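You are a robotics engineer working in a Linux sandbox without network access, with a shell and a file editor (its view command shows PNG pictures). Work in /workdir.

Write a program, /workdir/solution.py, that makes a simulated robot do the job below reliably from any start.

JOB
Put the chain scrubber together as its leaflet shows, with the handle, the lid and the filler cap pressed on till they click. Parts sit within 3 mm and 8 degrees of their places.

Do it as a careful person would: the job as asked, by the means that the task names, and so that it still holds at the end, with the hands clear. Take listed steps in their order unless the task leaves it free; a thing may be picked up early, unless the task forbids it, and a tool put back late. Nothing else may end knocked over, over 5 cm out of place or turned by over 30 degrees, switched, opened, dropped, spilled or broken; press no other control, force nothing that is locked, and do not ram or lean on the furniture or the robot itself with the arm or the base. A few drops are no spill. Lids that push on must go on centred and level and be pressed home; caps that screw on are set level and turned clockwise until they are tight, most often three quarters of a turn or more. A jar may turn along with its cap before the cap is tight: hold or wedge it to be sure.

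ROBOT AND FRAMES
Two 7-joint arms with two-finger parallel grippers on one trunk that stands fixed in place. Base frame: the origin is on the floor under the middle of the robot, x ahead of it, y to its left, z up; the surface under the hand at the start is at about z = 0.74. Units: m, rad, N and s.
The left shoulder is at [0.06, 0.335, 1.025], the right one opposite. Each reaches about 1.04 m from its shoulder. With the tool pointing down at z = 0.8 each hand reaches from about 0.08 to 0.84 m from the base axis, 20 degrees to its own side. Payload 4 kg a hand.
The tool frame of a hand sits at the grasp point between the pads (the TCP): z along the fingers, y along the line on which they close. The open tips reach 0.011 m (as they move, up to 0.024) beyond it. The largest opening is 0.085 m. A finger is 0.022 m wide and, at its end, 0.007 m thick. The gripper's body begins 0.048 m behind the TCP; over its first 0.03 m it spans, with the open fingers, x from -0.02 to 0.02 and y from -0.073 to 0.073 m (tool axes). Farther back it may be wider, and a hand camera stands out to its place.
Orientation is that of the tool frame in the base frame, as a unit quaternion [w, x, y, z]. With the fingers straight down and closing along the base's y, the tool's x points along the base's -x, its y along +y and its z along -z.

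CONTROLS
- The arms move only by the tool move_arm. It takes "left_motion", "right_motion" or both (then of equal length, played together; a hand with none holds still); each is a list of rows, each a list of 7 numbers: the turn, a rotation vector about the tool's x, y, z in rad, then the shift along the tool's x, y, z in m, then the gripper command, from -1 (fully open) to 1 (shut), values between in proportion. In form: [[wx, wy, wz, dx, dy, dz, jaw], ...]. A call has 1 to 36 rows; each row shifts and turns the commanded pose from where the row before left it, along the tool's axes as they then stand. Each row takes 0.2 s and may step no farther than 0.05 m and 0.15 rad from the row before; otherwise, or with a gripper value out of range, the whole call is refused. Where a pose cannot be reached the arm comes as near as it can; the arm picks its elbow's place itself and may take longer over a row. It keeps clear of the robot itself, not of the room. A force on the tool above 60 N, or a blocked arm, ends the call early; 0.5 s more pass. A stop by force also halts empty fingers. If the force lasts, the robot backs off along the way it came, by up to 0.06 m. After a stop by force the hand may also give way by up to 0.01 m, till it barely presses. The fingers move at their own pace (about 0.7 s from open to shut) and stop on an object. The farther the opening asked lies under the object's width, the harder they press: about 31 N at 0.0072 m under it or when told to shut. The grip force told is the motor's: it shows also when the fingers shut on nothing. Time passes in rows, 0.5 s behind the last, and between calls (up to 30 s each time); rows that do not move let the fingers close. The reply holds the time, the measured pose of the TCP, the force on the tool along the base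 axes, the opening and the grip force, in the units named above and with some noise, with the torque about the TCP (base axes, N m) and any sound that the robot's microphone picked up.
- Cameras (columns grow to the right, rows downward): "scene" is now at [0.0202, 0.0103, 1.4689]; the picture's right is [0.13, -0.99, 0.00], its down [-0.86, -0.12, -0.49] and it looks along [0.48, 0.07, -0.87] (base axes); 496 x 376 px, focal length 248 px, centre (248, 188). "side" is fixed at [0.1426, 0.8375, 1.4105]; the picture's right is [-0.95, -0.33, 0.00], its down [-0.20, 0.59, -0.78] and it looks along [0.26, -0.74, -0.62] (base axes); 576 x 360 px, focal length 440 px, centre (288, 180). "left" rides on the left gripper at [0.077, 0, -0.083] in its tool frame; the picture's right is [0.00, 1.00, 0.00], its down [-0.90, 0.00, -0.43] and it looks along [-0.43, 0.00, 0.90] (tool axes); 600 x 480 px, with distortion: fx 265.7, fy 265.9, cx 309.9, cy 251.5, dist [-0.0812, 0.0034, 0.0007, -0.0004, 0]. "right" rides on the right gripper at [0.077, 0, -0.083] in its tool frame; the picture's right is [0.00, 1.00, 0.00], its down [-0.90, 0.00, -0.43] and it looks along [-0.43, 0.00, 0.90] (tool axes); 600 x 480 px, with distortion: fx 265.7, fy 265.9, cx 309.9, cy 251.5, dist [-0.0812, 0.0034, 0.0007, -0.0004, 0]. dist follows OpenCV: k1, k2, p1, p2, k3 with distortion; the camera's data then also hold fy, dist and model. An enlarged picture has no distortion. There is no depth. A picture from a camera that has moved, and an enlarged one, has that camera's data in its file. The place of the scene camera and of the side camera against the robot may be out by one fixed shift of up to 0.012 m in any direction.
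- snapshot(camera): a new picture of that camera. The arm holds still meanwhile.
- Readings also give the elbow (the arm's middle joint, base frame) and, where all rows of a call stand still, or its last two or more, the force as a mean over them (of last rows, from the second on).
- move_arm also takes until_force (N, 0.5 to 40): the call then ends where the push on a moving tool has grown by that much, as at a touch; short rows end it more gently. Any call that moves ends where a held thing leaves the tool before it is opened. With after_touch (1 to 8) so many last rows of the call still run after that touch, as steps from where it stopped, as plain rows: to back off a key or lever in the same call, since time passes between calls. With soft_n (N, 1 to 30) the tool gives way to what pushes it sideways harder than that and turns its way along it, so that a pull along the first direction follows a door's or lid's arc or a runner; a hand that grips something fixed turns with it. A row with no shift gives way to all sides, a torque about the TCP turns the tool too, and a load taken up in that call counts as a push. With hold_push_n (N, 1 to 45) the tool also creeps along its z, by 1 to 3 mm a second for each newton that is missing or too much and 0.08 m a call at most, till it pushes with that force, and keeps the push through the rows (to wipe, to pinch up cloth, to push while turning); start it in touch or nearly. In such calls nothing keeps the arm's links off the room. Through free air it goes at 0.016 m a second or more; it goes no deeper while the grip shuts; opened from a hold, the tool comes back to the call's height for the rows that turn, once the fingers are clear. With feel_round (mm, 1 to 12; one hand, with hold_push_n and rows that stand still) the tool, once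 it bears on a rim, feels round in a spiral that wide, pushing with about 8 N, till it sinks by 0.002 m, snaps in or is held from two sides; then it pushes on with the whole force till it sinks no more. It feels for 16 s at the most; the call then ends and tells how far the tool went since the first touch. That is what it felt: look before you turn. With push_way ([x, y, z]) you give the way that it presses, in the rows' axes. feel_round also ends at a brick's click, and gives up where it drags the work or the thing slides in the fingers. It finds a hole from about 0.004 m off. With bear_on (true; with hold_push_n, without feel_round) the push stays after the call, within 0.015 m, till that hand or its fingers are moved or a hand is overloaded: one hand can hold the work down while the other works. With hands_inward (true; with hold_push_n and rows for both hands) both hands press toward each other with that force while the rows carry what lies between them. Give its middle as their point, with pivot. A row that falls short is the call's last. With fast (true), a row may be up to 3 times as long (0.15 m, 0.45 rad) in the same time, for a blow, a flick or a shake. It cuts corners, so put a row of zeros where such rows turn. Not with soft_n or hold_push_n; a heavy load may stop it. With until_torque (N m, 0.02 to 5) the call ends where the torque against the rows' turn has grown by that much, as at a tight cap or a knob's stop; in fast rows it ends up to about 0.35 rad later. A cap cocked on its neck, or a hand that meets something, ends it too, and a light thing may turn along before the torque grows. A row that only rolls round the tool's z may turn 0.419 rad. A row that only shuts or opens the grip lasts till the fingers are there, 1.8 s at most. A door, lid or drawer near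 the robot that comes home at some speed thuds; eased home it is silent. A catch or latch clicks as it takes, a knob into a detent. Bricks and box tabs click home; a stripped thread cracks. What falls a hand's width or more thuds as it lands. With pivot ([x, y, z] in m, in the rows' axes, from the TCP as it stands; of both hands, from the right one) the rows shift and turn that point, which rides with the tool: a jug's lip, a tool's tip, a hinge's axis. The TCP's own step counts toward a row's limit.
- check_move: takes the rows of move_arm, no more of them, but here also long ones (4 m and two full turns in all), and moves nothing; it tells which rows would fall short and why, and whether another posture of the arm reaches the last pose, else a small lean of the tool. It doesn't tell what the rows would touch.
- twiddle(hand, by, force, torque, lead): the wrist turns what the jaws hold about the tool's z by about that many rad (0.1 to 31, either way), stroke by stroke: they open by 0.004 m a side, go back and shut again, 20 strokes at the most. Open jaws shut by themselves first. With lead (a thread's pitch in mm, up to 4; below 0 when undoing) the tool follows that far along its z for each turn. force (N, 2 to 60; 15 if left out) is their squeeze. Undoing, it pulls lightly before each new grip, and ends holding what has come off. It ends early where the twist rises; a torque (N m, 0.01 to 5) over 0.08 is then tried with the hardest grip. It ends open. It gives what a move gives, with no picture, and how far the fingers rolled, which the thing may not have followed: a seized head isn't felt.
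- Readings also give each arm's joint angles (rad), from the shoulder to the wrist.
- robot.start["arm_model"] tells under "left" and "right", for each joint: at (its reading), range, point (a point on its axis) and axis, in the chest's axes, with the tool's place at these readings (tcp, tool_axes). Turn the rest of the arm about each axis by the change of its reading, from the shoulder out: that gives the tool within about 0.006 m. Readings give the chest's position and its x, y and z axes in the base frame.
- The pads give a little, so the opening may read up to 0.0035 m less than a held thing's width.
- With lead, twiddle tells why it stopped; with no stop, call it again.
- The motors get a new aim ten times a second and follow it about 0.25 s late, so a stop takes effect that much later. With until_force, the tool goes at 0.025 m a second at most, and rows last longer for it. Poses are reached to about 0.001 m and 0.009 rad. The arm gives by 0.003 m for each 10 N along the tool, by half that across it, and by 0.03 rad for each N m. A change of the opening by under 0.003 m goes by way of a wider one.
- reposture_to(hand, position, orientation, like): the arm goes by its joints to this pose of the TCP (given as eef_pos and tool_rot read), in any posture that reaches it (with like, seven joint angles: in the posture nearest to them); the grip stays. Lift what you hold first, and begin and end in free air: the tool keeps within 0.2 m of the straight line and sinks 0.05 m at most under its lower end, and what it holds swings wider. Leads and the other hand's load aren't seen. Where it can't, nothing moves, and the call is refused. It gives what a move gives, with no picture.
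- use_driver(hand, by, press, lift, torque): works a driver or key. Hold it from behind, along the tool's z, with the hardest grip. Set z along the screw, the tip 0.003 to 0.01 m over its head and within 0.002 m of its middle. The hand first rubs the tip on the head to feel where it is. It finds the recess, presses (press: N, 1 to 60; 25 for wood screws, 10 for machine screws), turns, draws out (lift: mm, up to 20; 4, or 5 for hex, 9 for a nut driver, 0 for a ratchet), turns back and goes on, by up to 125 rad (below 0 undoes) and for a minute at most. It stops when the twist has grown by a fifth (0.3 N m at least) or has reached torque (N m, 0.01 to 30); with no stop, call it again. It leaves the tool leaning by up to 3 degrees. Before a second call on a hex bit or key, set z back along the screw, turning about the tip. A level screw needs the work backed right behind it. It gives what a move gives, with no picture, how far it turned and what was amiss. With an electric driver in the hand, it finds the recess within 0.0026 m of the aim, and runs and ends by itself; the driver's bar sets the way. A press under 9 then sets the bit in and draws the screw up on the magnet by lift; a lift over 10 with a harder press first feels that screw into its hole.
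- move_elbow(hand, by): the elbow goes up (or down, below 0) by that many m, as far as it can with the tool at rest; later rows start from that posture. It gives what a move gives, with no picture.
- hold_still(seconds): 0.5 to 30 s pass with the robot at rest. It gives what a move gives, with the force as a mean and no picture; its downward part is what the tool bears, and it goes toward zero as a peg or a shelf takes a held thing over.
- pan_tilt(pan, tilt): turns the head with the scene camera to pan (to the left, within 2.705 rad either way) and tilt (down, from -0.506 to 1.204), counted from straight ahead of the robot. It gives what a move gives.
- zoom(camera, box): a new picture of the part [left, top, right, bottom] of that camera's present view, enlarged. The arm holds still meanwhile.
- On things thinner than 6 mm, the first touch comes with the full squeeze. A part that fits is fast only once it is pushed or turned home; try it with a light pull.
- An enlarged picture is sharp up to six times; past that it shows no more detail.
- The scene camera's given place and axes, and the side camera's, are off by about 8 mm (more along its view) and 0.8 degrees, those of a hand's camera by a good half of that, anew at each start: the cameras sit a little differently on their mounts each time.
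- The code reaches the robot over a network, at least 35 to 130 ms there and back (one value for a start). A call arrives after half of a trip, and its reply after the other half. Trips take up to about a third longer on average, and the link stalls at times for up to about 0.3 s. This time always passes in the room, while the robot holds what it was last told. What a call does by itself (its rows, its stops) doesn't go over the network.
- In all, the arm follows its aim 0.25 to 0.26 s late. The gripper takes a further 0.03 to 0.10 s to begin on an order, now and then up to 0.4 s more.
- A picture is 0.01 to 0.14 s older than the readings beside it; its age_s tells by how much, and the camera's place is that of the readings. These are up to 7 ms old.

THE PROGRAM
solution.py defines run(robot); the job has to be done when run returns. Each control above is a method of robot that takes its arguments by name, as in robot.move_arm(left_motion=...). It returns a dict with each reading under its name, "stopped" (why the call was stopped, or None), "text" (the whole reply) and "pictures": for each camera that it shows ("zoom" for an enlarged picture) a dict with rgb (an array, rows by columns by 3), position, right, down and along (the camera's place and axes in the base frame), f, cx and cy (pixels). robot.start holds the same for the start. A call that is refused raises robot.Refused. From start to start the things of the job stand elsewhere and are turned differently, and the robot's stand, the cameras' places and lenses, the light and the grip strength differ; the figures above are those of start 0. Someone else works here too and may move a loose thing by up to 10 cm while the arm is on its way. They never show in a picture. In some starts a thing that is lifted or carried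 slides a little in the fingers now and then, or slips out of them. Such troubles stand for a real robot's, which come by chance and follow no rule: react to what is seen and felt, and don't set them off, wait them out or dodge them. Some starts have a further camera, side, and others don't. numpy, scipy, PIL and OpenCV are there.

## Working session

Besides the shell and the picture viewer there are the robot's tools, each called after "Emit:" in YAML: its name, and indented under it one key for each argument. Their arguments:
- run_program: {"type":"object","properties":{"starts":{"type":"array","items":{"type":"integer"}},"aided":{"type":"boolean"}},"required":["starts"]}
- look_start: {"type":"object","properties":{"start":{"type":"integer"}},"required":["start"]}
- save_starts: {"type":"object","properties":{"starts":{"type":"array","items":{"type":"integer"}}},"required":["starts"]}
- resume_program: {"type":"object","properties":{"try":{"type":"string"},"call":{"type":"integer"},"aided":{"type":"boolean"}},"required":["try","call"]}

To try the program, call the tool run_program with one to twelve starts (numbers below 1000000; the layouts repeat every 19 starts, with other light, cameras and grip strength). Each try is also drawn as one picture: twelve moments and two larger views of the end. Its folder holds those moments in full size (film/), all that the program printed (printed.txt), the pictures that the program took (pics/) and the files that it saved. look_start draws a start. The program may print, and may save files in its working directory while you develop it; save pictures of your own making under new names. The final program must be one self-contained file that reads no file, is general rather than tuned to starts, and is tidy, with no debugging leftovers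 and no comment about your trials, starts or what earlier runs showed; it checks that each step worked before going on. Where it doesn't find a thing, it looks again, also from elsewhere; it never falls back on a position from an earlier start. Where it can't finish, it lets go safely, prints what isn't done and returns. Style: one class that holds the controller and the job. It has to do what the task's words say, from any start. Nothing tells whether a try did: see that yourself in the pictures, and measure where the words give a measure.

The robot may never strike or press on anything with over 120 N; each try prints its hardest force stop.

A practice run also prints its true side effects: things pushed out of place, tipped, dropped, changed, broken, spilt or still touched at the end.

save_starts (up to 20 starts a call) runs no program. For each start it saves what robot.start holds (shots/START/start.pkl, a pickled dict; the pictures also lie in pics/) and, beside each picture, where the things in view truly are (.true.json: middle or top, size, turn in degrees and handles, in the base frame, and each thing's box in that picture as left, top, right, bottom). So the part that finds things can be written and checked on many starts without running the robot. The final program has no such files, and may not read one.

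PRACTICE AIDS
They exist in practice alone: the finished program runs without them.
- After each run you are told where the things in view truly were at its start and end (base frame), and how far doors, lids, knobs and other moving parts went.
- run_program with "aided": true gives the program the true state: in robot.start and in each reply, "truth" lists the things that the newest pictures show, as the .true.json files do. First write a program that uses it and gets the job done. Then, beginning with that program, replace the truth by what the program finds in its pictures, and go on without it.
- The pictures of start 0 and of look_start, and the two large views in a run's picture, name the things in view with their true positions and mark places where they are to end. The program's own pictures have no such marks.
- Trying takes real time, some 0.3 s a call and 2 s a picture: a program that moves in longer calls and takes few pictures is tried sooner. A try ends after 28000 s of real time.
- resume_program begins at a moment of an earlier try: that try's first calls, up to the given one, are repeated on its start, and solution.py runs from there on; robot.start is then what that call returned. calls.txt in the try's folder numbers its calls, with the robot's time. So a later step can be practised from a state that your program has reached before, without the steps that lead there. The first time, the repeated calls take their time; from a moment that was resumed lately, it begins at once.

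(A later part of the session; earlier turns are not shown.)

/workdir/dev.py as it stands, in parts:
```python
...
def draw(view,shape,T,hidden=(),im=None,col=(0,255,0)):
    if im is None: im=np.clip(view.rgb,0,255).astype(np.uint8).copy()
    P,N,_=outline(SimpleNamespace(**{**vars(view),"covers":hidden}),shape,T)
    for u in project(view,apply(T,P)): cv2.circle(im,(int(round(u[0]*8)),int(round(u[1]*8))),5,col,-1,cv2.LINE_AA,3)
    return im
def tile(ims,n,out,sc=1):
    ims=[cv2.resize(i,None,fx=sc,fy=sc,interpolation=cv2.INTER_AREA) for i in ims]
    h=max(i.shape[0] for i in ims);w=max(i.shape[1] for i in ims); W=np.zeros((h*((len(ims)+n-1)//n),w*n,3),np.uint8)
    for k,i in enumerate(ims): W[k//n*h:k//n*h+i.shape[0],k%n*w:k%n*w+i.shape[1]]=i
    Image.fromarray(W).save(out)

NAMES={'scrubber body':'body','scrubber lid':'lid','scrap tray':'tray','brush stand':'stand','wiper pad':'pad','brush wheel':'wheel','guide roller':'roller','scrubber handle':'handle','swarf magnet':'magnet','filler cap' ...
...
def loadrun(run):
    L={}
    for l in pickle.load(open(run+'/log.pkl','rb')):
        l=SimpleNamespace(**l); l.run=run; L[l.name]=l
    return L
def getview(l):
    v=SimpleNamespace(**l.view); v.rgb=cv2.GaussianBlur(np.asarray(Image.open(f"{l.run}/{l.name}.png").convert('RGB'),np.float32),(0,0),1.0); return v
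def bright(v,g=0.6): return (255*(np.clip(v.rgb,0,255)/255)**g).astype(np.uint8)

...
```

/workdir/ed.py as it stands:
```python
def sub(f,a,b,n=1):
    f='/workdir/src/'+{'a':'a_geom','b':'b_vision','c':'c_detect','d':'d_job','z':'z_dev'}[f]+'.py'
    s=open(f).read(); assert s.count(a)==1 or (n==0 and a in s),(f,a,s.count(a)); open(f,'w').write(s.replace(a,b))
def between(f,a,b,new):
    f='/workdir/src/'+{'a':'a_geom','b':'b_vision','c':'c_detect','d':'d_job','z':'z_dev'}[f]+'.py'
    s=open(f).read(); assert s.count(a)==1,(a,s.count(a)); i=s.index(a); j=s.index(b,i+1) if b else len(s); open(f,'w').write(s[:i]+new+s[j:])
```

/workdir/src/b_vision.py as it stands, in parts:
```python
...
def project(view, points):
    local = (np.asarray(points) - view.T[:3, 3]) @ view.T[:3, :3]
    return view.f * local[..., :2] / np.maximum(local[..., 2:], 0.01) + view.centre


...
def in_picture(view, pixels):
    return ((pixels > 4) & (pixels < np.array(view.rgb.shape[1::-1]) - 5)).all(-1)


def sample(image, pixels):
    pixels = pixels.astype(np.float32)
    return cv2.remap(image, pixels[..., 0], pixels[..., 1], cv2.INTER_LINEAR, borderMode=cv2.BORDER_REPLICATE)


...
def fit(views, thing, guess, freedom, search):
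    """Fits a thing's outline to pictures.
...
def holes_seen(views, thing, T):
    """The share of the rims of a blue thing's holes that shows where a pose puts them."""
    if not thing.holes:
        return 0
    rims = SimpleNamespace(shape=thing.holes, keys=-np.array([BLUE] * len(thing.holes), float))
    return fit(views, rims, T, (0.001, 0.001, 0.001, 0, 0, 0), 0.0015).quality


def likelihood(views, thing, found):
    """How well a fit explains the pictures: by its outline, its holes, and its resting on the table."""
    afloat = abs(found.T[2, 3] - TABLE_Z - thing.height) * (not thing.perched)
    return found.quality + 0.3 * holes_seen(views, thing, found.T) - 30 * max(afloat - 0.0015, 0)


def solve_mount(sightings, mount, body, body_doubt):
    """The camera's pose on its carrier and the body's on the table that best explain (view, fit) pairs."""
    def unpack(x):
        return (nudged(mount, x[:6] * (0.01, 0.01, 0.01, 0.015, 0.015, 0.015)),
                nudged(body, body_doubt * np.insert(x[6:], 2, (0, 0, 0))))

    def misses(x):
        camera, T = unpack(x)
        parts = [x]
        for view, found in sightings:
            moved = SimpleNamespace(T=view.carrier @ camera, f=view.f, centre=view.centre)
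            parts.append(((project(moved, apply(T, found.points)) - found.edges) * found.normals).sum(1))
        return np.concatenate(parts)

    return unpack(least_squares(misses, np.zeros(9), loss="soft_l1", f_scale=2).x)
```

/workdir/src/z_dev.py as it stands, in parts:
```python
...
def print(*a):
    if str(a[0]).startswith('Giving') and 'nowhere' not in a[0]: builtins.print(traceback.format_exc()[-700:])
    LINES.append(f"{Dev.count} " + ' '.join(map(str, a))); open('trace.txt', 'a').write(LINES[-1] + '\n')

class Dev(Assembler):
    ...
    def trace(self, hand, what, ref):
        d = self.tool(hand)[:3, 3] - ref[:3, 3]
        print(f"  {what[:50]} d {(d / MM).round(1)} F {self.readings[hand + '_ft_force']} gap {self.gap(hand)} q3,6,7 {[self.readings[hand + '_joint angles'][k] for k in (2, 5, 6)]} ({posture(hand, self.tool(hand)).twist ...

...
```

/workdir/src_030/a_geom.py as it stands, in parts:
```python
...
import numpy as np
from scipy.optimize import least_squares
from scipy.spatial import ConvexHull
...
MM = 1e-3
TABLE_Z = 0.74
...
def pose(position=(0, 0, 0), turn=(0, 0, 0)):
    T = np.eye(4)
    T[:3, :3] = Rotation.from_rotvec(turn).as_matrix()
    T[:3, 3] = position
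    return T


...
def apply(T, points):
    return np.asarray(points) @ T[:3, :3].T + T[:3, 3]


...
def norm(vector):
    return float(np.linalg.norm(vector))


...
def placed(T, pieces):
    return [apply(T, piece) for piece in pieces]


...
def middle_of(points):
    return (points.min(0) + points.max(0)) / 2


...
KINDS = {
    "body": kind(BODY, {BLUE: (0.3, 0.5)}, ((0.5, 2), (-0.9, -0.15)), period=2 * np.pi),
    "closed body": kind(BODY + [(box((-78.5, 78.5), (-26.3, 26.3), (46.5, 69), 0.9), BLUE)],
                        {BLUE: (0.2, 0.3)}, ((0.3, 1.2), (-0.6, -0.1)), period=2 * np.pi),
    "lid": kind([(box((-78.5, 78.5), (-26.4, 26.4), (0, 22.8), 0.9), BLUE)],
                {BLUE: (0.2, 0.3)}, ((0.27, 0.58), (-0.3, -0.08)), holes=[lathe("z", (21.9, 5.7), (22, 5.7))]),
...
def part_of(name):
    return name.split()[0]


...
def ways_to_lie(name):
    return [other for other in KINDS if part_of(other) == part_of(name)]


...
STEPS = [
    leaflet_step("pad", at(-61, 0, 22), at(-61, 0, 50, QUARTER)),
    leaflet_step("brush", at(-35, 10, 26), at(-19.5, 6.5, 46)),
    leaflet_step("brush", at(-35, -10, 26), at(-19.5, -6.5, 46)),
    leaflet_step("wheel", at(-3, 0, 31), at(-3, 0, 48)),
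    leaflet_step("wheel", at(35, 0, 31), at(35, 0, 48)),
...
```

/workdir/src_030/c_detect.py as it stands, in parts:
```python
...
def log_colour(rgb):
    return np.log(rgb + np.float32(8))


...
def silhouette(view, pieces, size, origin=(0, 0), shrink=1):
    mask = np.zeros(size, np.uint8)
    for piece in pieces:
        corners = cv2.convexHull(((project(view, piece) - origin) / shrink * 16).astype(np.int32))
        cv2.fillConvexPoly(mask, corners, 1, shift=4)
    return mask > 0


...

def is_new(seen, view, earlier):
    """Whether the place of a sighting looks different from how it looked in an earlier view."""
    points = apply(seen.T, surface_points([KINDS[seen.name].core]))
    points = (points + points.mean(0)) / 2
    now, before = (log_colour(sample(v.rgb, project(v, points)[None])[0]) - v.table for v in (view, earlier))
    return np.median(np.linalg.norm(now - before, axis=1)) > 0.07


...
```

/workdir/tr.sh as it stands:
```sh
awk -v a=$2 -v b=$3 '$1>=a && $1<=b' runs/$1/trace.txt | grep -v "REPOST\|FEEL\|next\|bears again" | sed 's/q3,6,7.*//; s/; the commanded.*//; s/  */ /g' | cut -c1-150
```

```bash
cd /workdir && python3 - <<'EOF'
import glob,re,numpy as np
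for pat in ('029','030','031'):
    D=[];P=[];n=0
    for f in sorted(glob.glob(f'runs/{pat}_start*/trace.txt')):
        plan=''
        for l in open(f):
            if ' plan ' in l: plan=l.strip()
            m=re.search(r'lowered (\w+) d \[(.*?)\]',l)
            if m:
                d=np.array(m.group(2).split(),float); D.append(d)
                if np.linalg.norm(d[:2])>1.4: print(f[5:-10],l.split()[0],m.group(1),d,plan[:30])
            m=re.search(r'felt d \[(.*?)\]',l)
            if m: print('   felt',f[5:-10],l.split()[0],m.group(1),plan[:30], D[-1])
    print(pat,len(D),np.std(D,0).round(2))
EOF
ls runs/030_start0 | grep -v png; sed -n 140,170p runs/030_start0/calls.txt | cut -c1-220; sh tr.sh 030_start0 120 200
```

```text
029_start192 63 False [-1.   1.6 17.6] 45 plan pad 1.0 left 0.00 [0.3
   felt 029_start192 248 -1.2  3.1  5.8 229 plan magnet 1.3 left 0.00  [ 0.9 -0.3 12.3]
029_start193 77 False [-2.1  0.7 15.8] 59 plan pad 0.4 right 0.00 [0.
   felt 029_start193 106 -2.7 -2.4  9.  86 plan brush 0.7 left 0.00 [0 [-0.6 -0.2 22.2]
   felt 029_start193 246 -0.2  3.2  3.4 225 plan magnet 1.1 left 0.00  [-0.7 -0.1 12. ]
029_start193 280 True [-1.8 -1.  -0.7] 262 plan handle 0.3 right 0.00
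   felt 029_start193 360 -3.3 -0.3  5.4 341 plan lid 24.3 right 0.23 [ [-0.6 -0.3  5.9]
   felt 029_start193 381 -1.6 -0.5  5.8 341 plan lid 24.3 right 0.23 [ [1.  0.4 6.6]
   felt 029_start193 390 -2.2  2.4  6.  341 plan lid 24.3 right 0.23 [ [-0.7  0.7  5.7]
   felt 029_start193 411 0.4 3.6 5.8 341 plan lid 24.3 right 0.23 [ [0.5 0.5 5.8]
   felt 029_start193 432 -0.7  0.2  5.7 341 plan lid 24.3 right 0.23 [ [0.7 0.6 6.2]
   felt 029_start193 454  0.7  4.9 -0.4 341 plan lid 24.3 right 0.23 [ [-1.   0.4  4.7]
   felt 029_start195 228 -2.   1.3  7.1 209 plan magnet 0.4 left 0.00  [ 0.7 -0.6 11.9]
029_start195 263 True [-0.3  2.  -1.1] 245 plan handle 1.1 right 0.00
029_start200 63 False [-1.1  1.3 14.5] 45 plan pad 0.9 left 0.00 [0.3
029_start200 171 False [-1.3  0.7 13.2] 153 plan wheel 0.5 left 0.00 [
029_start202 63 False [ 1.4 -0.4 16. ] 45 plan pad 12.3 left -0.23 [0
029_start202 184 True [ 0.8 -1.2 24. ] 166 plan wheel 0.5 left 0.00 [
   felt 029_start202 185 -1.7  1.2  7.8 166 plan wheel 0.5 left 0.00 [ [ 0.8 -1.2 24. ]
029_start207 62 False [ 0.6  2.  16. ] 44 plan pad 2.9 left 0.00 [0.6
   felt 029_start207 90 -0.2 -1.5 19.7 71 plan brush 0.0 left 0.00 [0 [ 0.8 -0.1 26.6]
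   felt 029_start207 172 -1.   2.3  7.6 153 plan wheel 0.2 left 0.00 [ [ 0.2  0.2 23.4]
   felt 029_start207 254 -1.2  0.9  6.8 235 plan magnet 0.5 left 0.00  [-0.9  0.5 11.8]
029_start208 63 False [ 0.3 -1.6 15.4] 45 plan pad 1.4 right 0.00 [ 0
029_start208 119 True [-0.5  1.8 24.4] 100 plan brush 0.7 right 0.00 
   felt 029_start208 120 -1.6  3.3 20.2 100 plan brush 0.7 right 0.00  [-0.5  1.8 24.4]
   felt 029_start209 228 -1.4  1.6  4.8 209 plan magnet 1.0 left 0.00  [ 0.5 -0.6 12.4]
029_start210 63 False [-1.3  0.6 16.3] 45 plan pad 0.9 left 0.00 [0.4
029_start210 117 False [ 1.6  0.1 20.5] 99 plan brush 0.0 left 0.00 [0
   felt 029_start210 254 -1.7  0.5  6.7 235 plan magnet 0.3 left 0.00  [ 1.1  0.  12.7]
029_start210 286 True [ 1.1  2.1 51.4] 270 plan handle 0.5 right 0.00
   felt 029_start210 287 -2.1  6.3 34.9 270 plan handle 0.5 right 0.00 [ 1.1  2.1 51.4]
029_start210 297 True [ 4.  -2.3 44.9] 270 plan handle 0.5 right 0.00
   felt 029_start210 298  2.9 -0.3 34.2 270 plan handle 0.5 right 0.00 [ 4.  -2.3 44.9]
   felt 029_start210 309 -1.2  0.7 33.9 270 plan handle 0.5 right 0.00 [-0.7 -0.5 42.5]
   felt 029_start210 320 -0.5 -0.7 33.7 270 plan handle 0.5 right 0.00 [-0.2  0.5 35.6]
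029_start210 330 True [-1.6 -0.5 37.9] 270 plan handle 0.5 right 0.00
   felt 029_start210 331 -2.1  1.9 33.8 270 plan handle 0.5 right 0.00 [-1.6 -0.5 37.9]
029_start210 337 True [-0.7  1.6 34.2] 270 plan handle 0.5 right 0.00
   felt 029_start210 338 -2.7  0.6 33.9 270 plan handle 0.5 right 0.00 [-0.7  1.6 34.2]
   felt 029_start224 147 -0.2  2.9  8.2 128 plan wheel 0.1 left 0.00 [ [ 0.6 -0.6 24.3]
   felt 029_start224 230 -2.5 -1.   5.6 211 plan magnet 0.6 left 0.00  [ 0.1  0.1 12. ]
029_start224 264 True [-0.4  1.5 -0.4] 245 plan handle 1.4 right 0.00
   felt 029_start225 227 -0.9  0.4  7.1 208 plan magnet 1.1 left 0.00  [ 0.5 -0.3 12. ]
029_start241 64 False [ 0.3  1.7 16.3] 46 plan pad 1.1 left 0.00 [0.4
029_start241 261 True [ 1.6  0.6 21.5] 243 plan handle 0.2 right 0.00
   felt 029_start241 262 -1.7  1.4 -0.3 243 plan handle 0.2 right 0.00 [ 1.6  0.6 21.5]
029 130 [0.74 0.68 9.83]
   felt 030_start0 120 -2.5 -1.1 20.2 101 plan brush 0.0 left 0.00 [ [-0.7  0.4 25.6]
   felt 030_start0 148 -2.1 -2.   8.6 129 plan wheel 0.2 left 0.00 [ [ 0.1 -0.6 23.7]
   felt 030_start0 231 -1.8  0.6  6.4 212 plan magnet 0.9 left 0.00  [ 0.6  0.9 12.2]
030_start1 65 False [-1.8  0.6 15.5] 47 plan pad 0.9 left 0.00 [0.4
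   felt 030_start1 241 -1.3 -3.   5.8 222 plan magnet 0.3 left 0.00  [ 0.5  0.1 11.7]
030_start1 331 True [0.5 1.6 0.6] 312 plan cap 0.8 left 0.00 [0.
030_start11 64 False [ 2.1 -0.2 15.9] 46 plan pad 1.3 left 0.00 [0.3
   felt 030_start11 105  0.4  1.9 19.7 86 plan brush 12.3 left 0.00 [ [-0.  -0.6 22.6]
   felt 030_start11 241 -2.3  1.3  6.6 222 plan magnet 10.1 left 0.00 [ 0.4 -0.7 12.1]
030_start12 119 False [ 1.9  0.1 16.1] 101 plan pad 0.2 left 0.00 [0.
030_start12 316 True [ 1.6  0.6 -0.3] 296 plan handle 2.4 right 0.00
030_start14 64 False [-2.4  1.7 15.4] 46 plan pad 0.9 left 0.00 [0.4
   felt 030_start14 146 -2.9 -1.2  8.4 127 plan wheel 0.3 left 0.00 [ [ 0.6 -0.7 23.4]
   felt 030_start14 229 -4.4 -0.1  7.8 210 plan magnet 0.3 left 0.00  [ 0.6 -1.  12.8]
030_start18 64 False [ 0.6 -1.5 16. ] 46 plan pad 1.5 right 0.00 [ 0
030_start2 65 False [-1.   1.8 17.5] 47 plan pad 1.0 left 0.00 [0.3
   felt 030_start2 251 -2.3 -1.   7.  232 plan magnet 1.4 left 0.00  [ 1.  -0.4 12.2]
030_start3 113 False [-1.5  0.5 16.3] 95 plan pad 0.3 right 0.00 [0.
   felt 030_start3 252 -1.6  0.5 13.  232 plan roller 0.8 right 0.00 [-0.3 -1.1 17.2]
   felt 030_start3 281  1.  -0.6  5.9 261 plan magnet 1.1 left 0.00  [-0.8  1.  12.1]
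030_start5 64 False [ 1.6 -1.3 15.1] 46 plan pad 1.9 left 0.00 [0.5
030_start5 201 False [-1.4  0.4 16.6] 183 plan roller 0.6 left 0.00 
   felt 030_start5 229 -0.7  3.6  5.5 210 plan magnet 0.6 left 0.00  [-0.3 -0.9 11.4]
030_start7 65 False [ 0.6  1.3 14.6] 47 plan pad 3.5 left 0.00 [0.4
   felt 030_start7 228 -1.1  0.7  6.5 209 plan magnet 0.2 left 0.00  [-0.7  0.2 11.7]
   felt 030_start7 263 -1.4 -0.7 -0.3 244 plan handle 1.2 right 0.00 [ 1.   0.5 21.6]
030_start9 97 False [-1.9 -0.9 17.8] 79 plan pad 0.3 left 0.00 [0.4
030 119 [0.71 0.58 8.  ]
031_start0 65 False [ 1.9  0.  15.8] 47 plan pad 1.5 left 0.00 [0.3
   felt 031_start0 135 -1.4 -2.5 17.8 115 plan brush 0.7 left 0.00 [ [-0.6  0.1 22.6]
   felt 031_start0 276 -0.5  0.3  6.  257 plan magnet 1.0 left 0.00  [ 0.9  0.4 11.4]
031_start1 65 False [-1.8  0.2 15.7] 47 plan pad 0.9 left 0.00 [0.4
   felt 031_start1 326 -2.1 -0.1  6.6 307 plan magnet 0.3 left 0.00  [ 0.4 -0.3 12.3]
031_start10 64 False [-0.1  1.9 15.7] 46 plan pad 0.9 left 0.00 [0.3
   felt 031_start13 290  1.  -1.   5.8 270 plan magnet 10.0 right 0.0 [-0.6  0.5 11.8]
031_start15 65 False [-0.5 -1.5 18.7] 47 plan pad 0.8 left 0.00 [0.3
031_start16 427 False [1.6 0.4 3.6] 409 plan cap 0.4 right 0.00 [0
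031_start17 64 False [-0.6  2.1 15.7] 46 plan pad 3.2 left 0.00 [0.6
   felt 031_start17 132 -0.4  0.7 19.  113 plan brush 0.0 left 0.00 [ [ 0.9 -0.6 22.5]
   felt 031_start17 462 -0.6  2.4  4.5 443 plan cap 0.0 right 0.00 [  [0.3 0.4 4.5]
   felt 031_start17 471 -1.5  2.7  4.1 443 plan cap 0.0 right 0.00 [  [0.5 0.7 4.8]
   felt 031_start17 484 -0.5 -0.8  4.8 443 plan cap 0.0 right 0.00 [  [-0.1  1.1  5. ]
031_start2 65 False [-0.6  2.3 16.7] 47 plan pad 1.0 left 0.00 [0.3
031_start3 64 False [-1.4  1.  15.4] 46 plan pad 1.1 right 0.00 [0.
031_start3 291 True [ 1.5 -0.5 11.3] 273 plan magnet 0.4 left 0.00 
   felt 031_start3 292 -0.7  2.2  6.  273 plan magnet 0.4 left 0.00  [ 1.5 -0.5 11.3]
031_start4 64 False [-0.5  1.6 15.3] 46 plan pad 1.1 left 0.00 [0.3
031_start4 204 False [-1.4  0.1 14. ] 186 plan wheel astray 11.8 lef
   felt 031_start4 259 -2.  -0.9  6.6 240 plan magnet 19.4 left 0.00 [-0.1  0.7 12.1]
031_start6 65 False [ 0.3  2.2 16. ] 47 plan pad 9.6 left -0.23 [0.
031 94 [0.64 0.63 7.19]
calls.txt
film
log.pkl
pics
printed.txt
solution.py
trace.txt
140 235.4 s zoom
141 239.3 s move_arm
142 239.4 s zoom
143 239.8 s zoom
144 241.2 s move_arm
145 242.8 s move_arm
146 244.2 s move_arm
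147 245.5 s move_arm
148 263.9 s move_arm
149 265.3 s move_arm
150 266.3 s move_arm
151 267.5 s move_arm
152 269.3 s move_arm
153 269.4 s zoom
154 271.0 s move_arm
155 272.4 s move_arm
156 275.0 s move_arm
157 276.5 s move_arm
158 278.0 s move_arm
159 282.3 s move_arm
160 282.4 s zoom
161 284.0 s move_arm
162 284.1 s zoom
163 285.5 s move_arm
164 287.3 s move_arm
165 288.6 s move_arm
166 289.6 s move_arm
167 290.5 s move_arm
168 292.3 s move_arm
169 292.4 s zoom
170 296.3 s move_arm
120 felt d [-2.5 -1.1 20.2] F [1.0, -0.4, 5.6] gap 0.0184 
124 measure body q0.99 d[-2.8 0.7 0. ] | [ 0.1 -0.5 0. ] -0.2 tilt 0
128 pressed brush False d [ 0.7 1.2 -0.5] F [-0.5, -0.3, -0.2] gap 0.0002 
129 plan wheel 0.2 left 0.00 [0.431 0.292] -> wheel
131 measure wheel q0.71 d[-0.2 -1.9 0. ] | [ 0.2 -0.1 0. ] 0.7 tilt 90
133 measure wheel q0.73 d[0.1 0. 0. ] | [ 0.2 -0.1 0. ] 0.3 tilt 90
138 gripped d [-2.9 2.2 -0.7] F [-0.1, 0.5, -0.1] gap 0.014 
140 held wheel q0.82 d[0.1 0.1 0.4] | [-0.1 0.6 1.1] -0.0 tilt 90
142 measure body q0.97 d[-0.4 0.4 0. ] | [-0.2 -0.1 0. ] -0.2 tilt 0
143 held wheel q0.87 d[0. 0.2 0.1] | [0.3 0.4 0.9] -0.3 tilt 91
147 lowered True d [ 0.1 -0.6 23.7] F [-0.8, -0.7, -0.4] gap 0.014 
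148 felt d [-2.1 -2. 8.6] F [1.3, -1.5, 6.1] gap 0.014 
153 measure body q0.99 d[-3. -0.1 0. ] | [-0.2 -0.2 0. ] 0.5 tilt 0
157 pressed wheel False d [ 0.5 1.8 -0.6] F [-0.1, -0.1, 0.0] gap 0.0 
158 plan wheel 0.2 left 0.00 [0.436 0.36 ] -> wheel
160 measure wheel q0.75 d[-2.9 -2.8 0. ] | [-0. 0.6 0. ] 0.4 tilt 90
162 measure wheel q0.78 d[-0. -0.2 0. ] | [-0. 0.4 0. ] 0.1 tilt 90
167 gripped d [-4.7 2.6 0.8] F [-0.2, -0.1, 1.4] gap 0.0141 
169 held wheel q0.82 d[-0. 0. 0.9] | [-0.3 -0. 0.8] 0.2 tilt 89
171 measure body q0.97 d[0.1 0. 0. ] | [-0. -0.2 0. ] 0.5 tilt 0
172 held wheel q0.89 d[0.1 0.2 0.1] | [0.4 0.4 0.4] 0.2 tilt 89
176 lowered False d [ 0.6 0.4 13.8] F [-0.3, -0.6, -0.7] gap 0.0141 
180 measure body q0.94 d[ 0.3 -0.5 0. ] | [0.2 0.3 0. ] -0.4 tilt 0
184 pressed wheel False d [-0.3 -0. -0.6] F [0.3, 0.4, 0.8] gap 0.0 
185 plan roller 0.4 left 0.00 [0.427 0.233] -> roller
187 measure roller q0.79 d[-3.1 -1.6 0. ] | [ 0.1 -0.1 -0. ] -0.0 tilt 90
189 measure roller q0.75 d[-0.4 0.2 0. ] | [-0.3 0.1 -0. ] -0.0 tilt 90
194 gripped d [-2.5 0.5 -1.3] F [0.1, 0.5, 0.3] gap 0.0158 
196 held roller q1.00 d[0. 0.4 0.4] | [0.8 0.2 0.6] -0.5 tilt 90
198 measure body q0.92 d[0.1 0.2 0. ] | [0.3 0.5 0. ] -0.5 tilt 0
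199 held roller q0.91 d[ 0.1 -0. -0.1] | [ 0.7 -0.4 -0.2] 0.0 tilt 90
```

```bash
cd /workdir && grep -rh "as much as was asked" runs/*/printed.txt runs/*/trace.txt 2>/dev/null | sed 's/^[0-9]* //' | cut -c1-330 | sort | uniq | head -3; grep -h "FEEL" runs/024*/trace.txt | head -3 | cut -c1-600; grep -h "bears again" runs/031*/trace.txt | head -1
```

```text
  # 187 EXTRA {'stopped in row 2 (left hand)': "the force on the tool changed by as much as was asked; the commanded pose now lies on the row's line, as far along as the tool got"} []
  # 266 EXTRA {'stopped in row 3 (right hand)': "the force on the tool changed by as much as was asked; the commanded pose now lies on the row's line, as far along as the tool got"} []
  # 299 EXTRA {'heard': 'snap', 'stopped in row 11 (right hand)': "the force on the tool changed by as much as was asked; the commanded pose now lies on the row's line, as far along as the tool got"} []
66 FEEL  0.0, 0.0], [0.0, 1.0, 0.0], [0.0, 0.0, 1.0]] head pan, tilt: [0.248, 1.049] stopped in row 3 (left hand): it sank and bears again, or is held from two sides; the commanded pose is now the measured one
121 FEEL  
149 FEEL  
276 STOP stopped in row 3 (left hand): it sank and bears again, or is held from two sides; the commanded pose is now the measured one
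```

```bash
cd /workdir && sh tr.sh 031_start2 222 290 | head -20; echo; sh tr.sh 031_start8 254 340 | head -20; echo;  sh tr.sh 031_start4 394 470 | head; ls runs/031_start2/film | tail -3; python3 - <<'EOF'
from PIL import Image
import glob
ims=[]
for s,k in ((2,'stock'),(8,'stock'),(4,'stock')):
    f=sorted(glob.glob(f'runs/031_start{s}/*_stock.png'))[-1]; im=Image.open(f); print(f,im.size); ims.append(im)
exec(open('/workdir/dev.py').read())
out=[]
for s,p in ((2,(0.464,0.344,0.758)),(8,(0.341,0.164,0.751)),(4,(0.436,-0.019,0.779))):
    L=loadrun(f'/workdir/runs/031_start{s}'); l=[l for k,l in L.items() if 'stock' in k][-1]; v=getview(l); c=project(v,np.array(p)).astype(int); r=60 if s!=4 else 150
    out.append(cv2.resize(np.pad(bright(v,0.8),((r,r),(r,r),(0,0)))[c[1]:c[1]+2*r,c[0]:c[0]+2*r],(420,420),interpolation=cv2.INTER_CUBIC))
tile(out,3,'/workdir/v/a.png')
EOF
```

```text
224 DROP magnet [0.44 0.3 0.83]
224 SHORT [-0.3 0.7 -0.1 1.8 -0.6 0.9 -0.9] -> [ 0.2 0.5 0.1 2. -0.1 0.6 -1.1] [0.35 0.25 0.8 ] [ 0.2 0.4 -0.9] 0.31 0.71 0.57 taken
224 Trouble: the left hand did not arrive (dropped).
235 stock body 0.94 | [-0.3 -0.2 0. ] -0.7 tilt 0; magnet 0.56 | [ 4.3 2.7 -7. ] 49.6 tilt 90; handle 0.87 | [-0.7 -0.5 0.5] -0.3 tilt 0; lid 0.91 | [
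241 inspect magnet q0.32 d[ 0.3 -0.6 -1. ] | [ 4.6 2.1 -8. ] 58.9 tilt 90
255 inspect magnet q0.00 d[0. 0. 0.] | [ 44.6 -145.2 -7. ] 60.5 tilt 90
275 inspect magnet q0.25 d[ 1.6 -1.4 -4.3] | [ 143.6 -698.6 -11.3] -29.0 tilt 90
285 inspect magnet on its end q0.05 d[-0.3 -1.1 -0.5] | [-210.8 -837.5 -6.5] -68.2 tilt 90
287 Giving up: the magnet is nowhere to be seen.
290 Not done: magnet, handle, lid, cap.

256 DROP magnet [0.33 0.13 0.86]
256 SHORT [ 0.2 0.4 -0.2 2.2 0.1 0.6 -0.5] -> [ 0.3 0.4 -0.5 2.1 0.3 0.7 0.1] [0.3 0.09 0.86] [ 0. -0. -1.] 0.37 0.66 0.94 taken
256 Trouble: the left hand did not arrive (dropped).
267 stock body 0.90 | [-0. 0. 0.] 0.3 tilt 0; handle 0.95 | [ 0.9 -1.5 0.5] 0.4 tilt 0; lid 0.91 | [-0.4 -0.1 0.4] -0.3 tilt 0; cap 0.60 | [-0. -0.6 0
283 inspect magnet on its end q0.20 d[-1.2 0.8 3.7] | [ 54.9 -300.2 4.7] 5.5 tilt 0
295 inspect magnet q0.17 d[ 0.2 22.4 3. ] | [-141.2 -151.7 3. ] 35.3 tilt 0
304 inspect magnet on its side q0.03 d[-2. 0.7 -1.6] | [-38.8 -96. -7.6] 50.6 tilt 0
320 inspect magnet q0.13 d[-2. 0.3 1.7] | [-141.1 -309.5 1.7] 35.6 tilt 0
328 inspect magnet q0.10 d[-0.9 -0. 0.1] | [310. 254.6 0.1] 35.0 tilt 0
334 Giving up: the magnet is nowhere to be seen.
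337 Not done: magnet, handle, lid, cap.

396 DROP lid [0.41 0.06 0.88]
396 SHORT [ 0.5 0.9 -0.5 1.3 0.4 1.1 0.6] -> [ 0.3 0.6 -0.6 1.8 0.4 0.9 0.6] [0.37 0.12 0.88] [-0. 0. -1.] 0.42 0.78 1.03 taken
396 Trouble: the left hand did not arrive (dropped).
407 stock body 0.93 | [ 0. -0.5 0. ] 0.2 tilt 0; cap 0.61 | [-1.3 -0.9 0.5] 0.0 tilt 0; stand 0.71 | [ 0.1 -0.7 0.5] 0.5 tilt 0; tray 0.71 | [1.2 3.8 
419 inspect lid on its side q0.06 d[-1.9 -1.3 1.9] | [ -0.6 23.8 -10.7] -167.2 tilt 21
429 inspect lid q0.24 d[-4. -2.4 0.8] | [ 5.7 0.7 -26.8] -4.1 tilt 21
436 inspect lid on its end q0.09 d[ 2.8 -1.7 0.2] | [-25.3 -41.5 39.7] 87.0 tilt 21
451 inspect lid on its side q0.02 d[ 0.4 -1. 0.5] | [ -4.1 -42.1 -12.1] 14.3 tilt 21
463 Giving up: the lid is nowhere to be seen.
466 Not done: lid, cap.
09_348s.png
10_403s.png
11_495s.png
runs/031_start2/234_stock.png (1071, 634)
runs/031_start8/266_stock.png (1084, 622)
runs/031_start4/406_stock.png (1078, 615)
```

View /workdir/v/a.png

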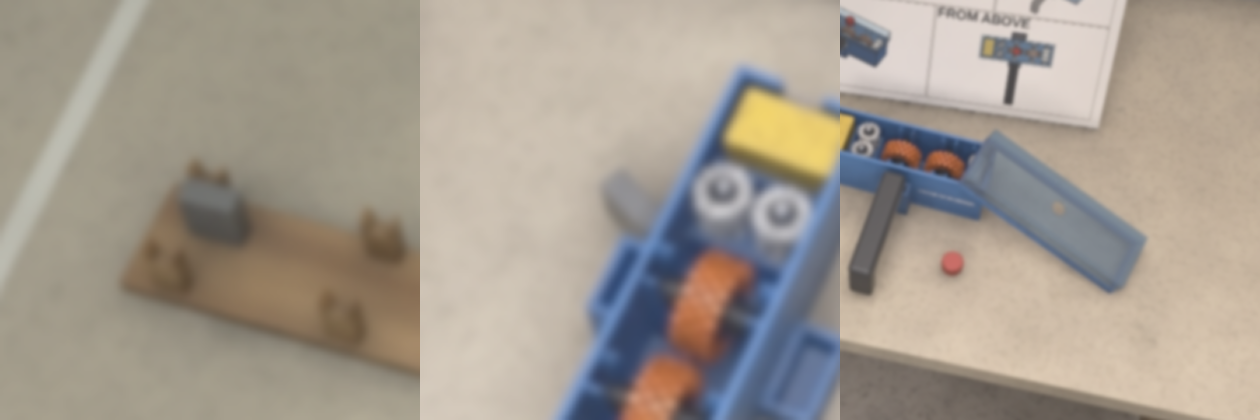

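```bash
cd /workdir && cat > /tmp/e.py <<'EOF'
exec(open('/workdir/ed.py').read())
sub('a','from scipy.optimize import least_squares','from scipy.optimize import differential_evolution, least_squares')
between('b','def likelihood(','def solve_mount(','''def likelihood(views, thing, found):
    """How well a fit explains the pictures: by its outline, its holes, and its resting on the table."""
    corners = np.vstack(thing.solid)
    afloat = abs(apply(found.T, corners)[:, 2].min() - corners[:, 2].min() - TABLE_Z - thing.height)
    doubt = 0 if thing.perched else 30 * np.clip(afloat - 0.0015, 0, 0.004)
    return found.quality + 0.3 * holes_seen(views, thing, found.T) - doubt


''')
sub('c','def is_new(','''def fit_tilted(views, thing, place):
    """Fits a thing that leans on something, from the pose near a place in which it covers most of its colour."""
    corners, (key, levels) = np.vstack(thing.solid), next(iter(thing.cuts.items()))
    middle, size, windows = middle_of(corners), np.ptp(corners, axis=0).max(), []
    for view in views:
        shrink = view.f * (size + 0.01) / norm(place - view.T[:3, 3]) / 40
        origin = project(view, place) - 40 * shrink
        pixels = origin + shrink * np.dstack(np.meshgrid(range(80), range(80)))
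        colour = (log_colour(sample(view.rgb, pixels)) - view.table) @ key
        usable = in_picture(view, pixels) & ~silhouette(view, view.covers, colour.shape, origin, shrink)
        windows.append((view, np.clip(2 * colour / np.median(levels) - 2, -1, 1) * usable, origin, shrink))

    def posed(x):
        return pose(place + x[:3], (0, 0, x[3])) @ pose(turn=(*x[4:], 0)) @ pose(-middle)

    def loss(x):
        pieces = placed(posed(x), thing.solid)
        return -sum(gain[silhouette(view, pieces, gain.shape, *window)].sum() for view, gain, *window in windows)

    limits = np.array([0.01 + size / 4] * 3 + [np.pi, 0.8, 0.8])
    best = differential_evolution(loss, np.c_[-limits, limits], maxiter=40, popsize=12, polish=False, seed=0)
    return fit(views, thing, posed(best.x), (0.01, 0.01, 0.01, 0.2, 0.2, 0.2), 0.002 + size / 30)


def is_new(''')
EOF
python3 /tmp/e.py && cat > t18.py <<'EOF'
exec(open('/workdir/dev.py').read())
import time
ims=[]
def cen(n,T): return apply(T,middle_of(np.vstack(KINDS[n].solid)))
for a in sys.argv[1:]:
    r,ns=a.split(':'); L=loadrun('/workdir/runs/'+r.replace('s','_start')); ls=[l for k,l in L.items() if 'inspect' in k]
    for i in range(0,len(ls),3):
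        l=ls[i+2]
        if ns!='all' and str(int(l.name.split('_')[0])) not in ns.split(','): continue
        vs=[getview(x) for x in ls[i:i+3]]; part=part_of(l.kind)
        k=[s.name for s in STEPS].index(part)
        for v in vs: v.covers=v.covers+placed(l.body,KINDS['body'].solid)+[p for s in STEPS[:k] for p in placed(l.body@s.seat,KINDS[s.name].solid)]
        ts=[t for t in l.truth if NAMES.get(t['name'])==part]; t0=time.time()
        F=sorted([(likelihood(vs,KINDS[n],f),f.quality,n,f.T) for n in ways_to_lie(part) for f in [fit_tilted(vs,KINDS[n],cen(l.kind,l.guess))]],key=lambda a:-a[0])
        _,q,n,T=F[0]; t=min(ts,key=lambda t:norm(cen(n,T)-t['centre'])) if ts else None
        print(r,l.name,n,f'{q:.2f} tilt {np.degrees(np.arccos(T[2,2])):.0f}',((cen(n,T)-t['centre'])/MM).round(1) if t else '',t and t['tilt'],[round(f[1],2) for f in F[1:]],f'{time.time()-t0:.0f}s')
        for v in vs[:3]: im=bright(v,0.8); draw(v,KINDS[n].solid,T,v.covers,im); ims.append(im)
tile(ims[:9],3,'v/a.png',0.6)
EOF
python3 t18.py 031s4:419,429,436,451 031s2:241,255,275,285 031s8:283,295,304,320,328 2>&1 | sed 's/np.float64//g'
```

```text
031s4 419_inspect_lid lid 0.97 tilt 21 [0.2 0.3 0.3] 21 [(0.97), (0.57), (0.48)] 2s
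031s4 429_inspect_lid lid 0.98 tilt 21 [-0.1  0.  -0.1] 21 [(0.98), (0.58), (0.64)] 2s
031s4 436_inspect_lid lid on its end 0.88 tilt 69 [-1.5 -0.7  4. ] 21 [(0.87), (0.87), (0.87)] 2s
031s4 451_inspect_lid lid on its end 0.99 tilt 69 [0.2 0.1 0.1] 21 [(0.99), (0.99), (0.99)] 2s
031s2 241_inspect_magnet magnet on its end 0.68 tilt 1 [ 0.1  0.2 -0. ] 90 [(0.48), (0.44)] 1s
031s2 255_inspect_magnet magnet 0.00 tilt 29 [  50.  -132.6   -2.8] 90 [0.0, 0.0] 1s
031s2 275_inspect_magnet magnet 0.11 tilt 37 [ 159.6 -710.9  -26.2] 90 [(0.04), (0.03)] 2s
031s2 285_inspect_magnet magnet on its side 0.16 tilt 75 [-193.9 -827.1    7. ] 90 [(0.15), (0.13)] 2s
031s8 283_inspect_magnet magnet on its side 0.28 tilt 9 [  63.7 -304.8   21. ] 0 [(0.24), (0.23)] 1s
031s8 295_inspect_magnet magnet on its end 0.22 tilt 43 [-158.2 -161.     7.4] 0 [(0.22), (0.18)] 1s
031s8 304_inspect_magnet magnet on its end 0.16 tilt 54 [ -46.6 -112.8    3. ] 0 [(0.13), (0.13)] 1s
031s8 320_inspect_magnet magnet 0.26 tilt 31 [-154.2 -317.2   10.5] 0 [(0.2), (0.18)] 1s
031s8 328_inspect_magnet magnet 0.14 tilt 35 [305.2 240.  -14.1] 0 [(0.14), (0.13)] 2s
```

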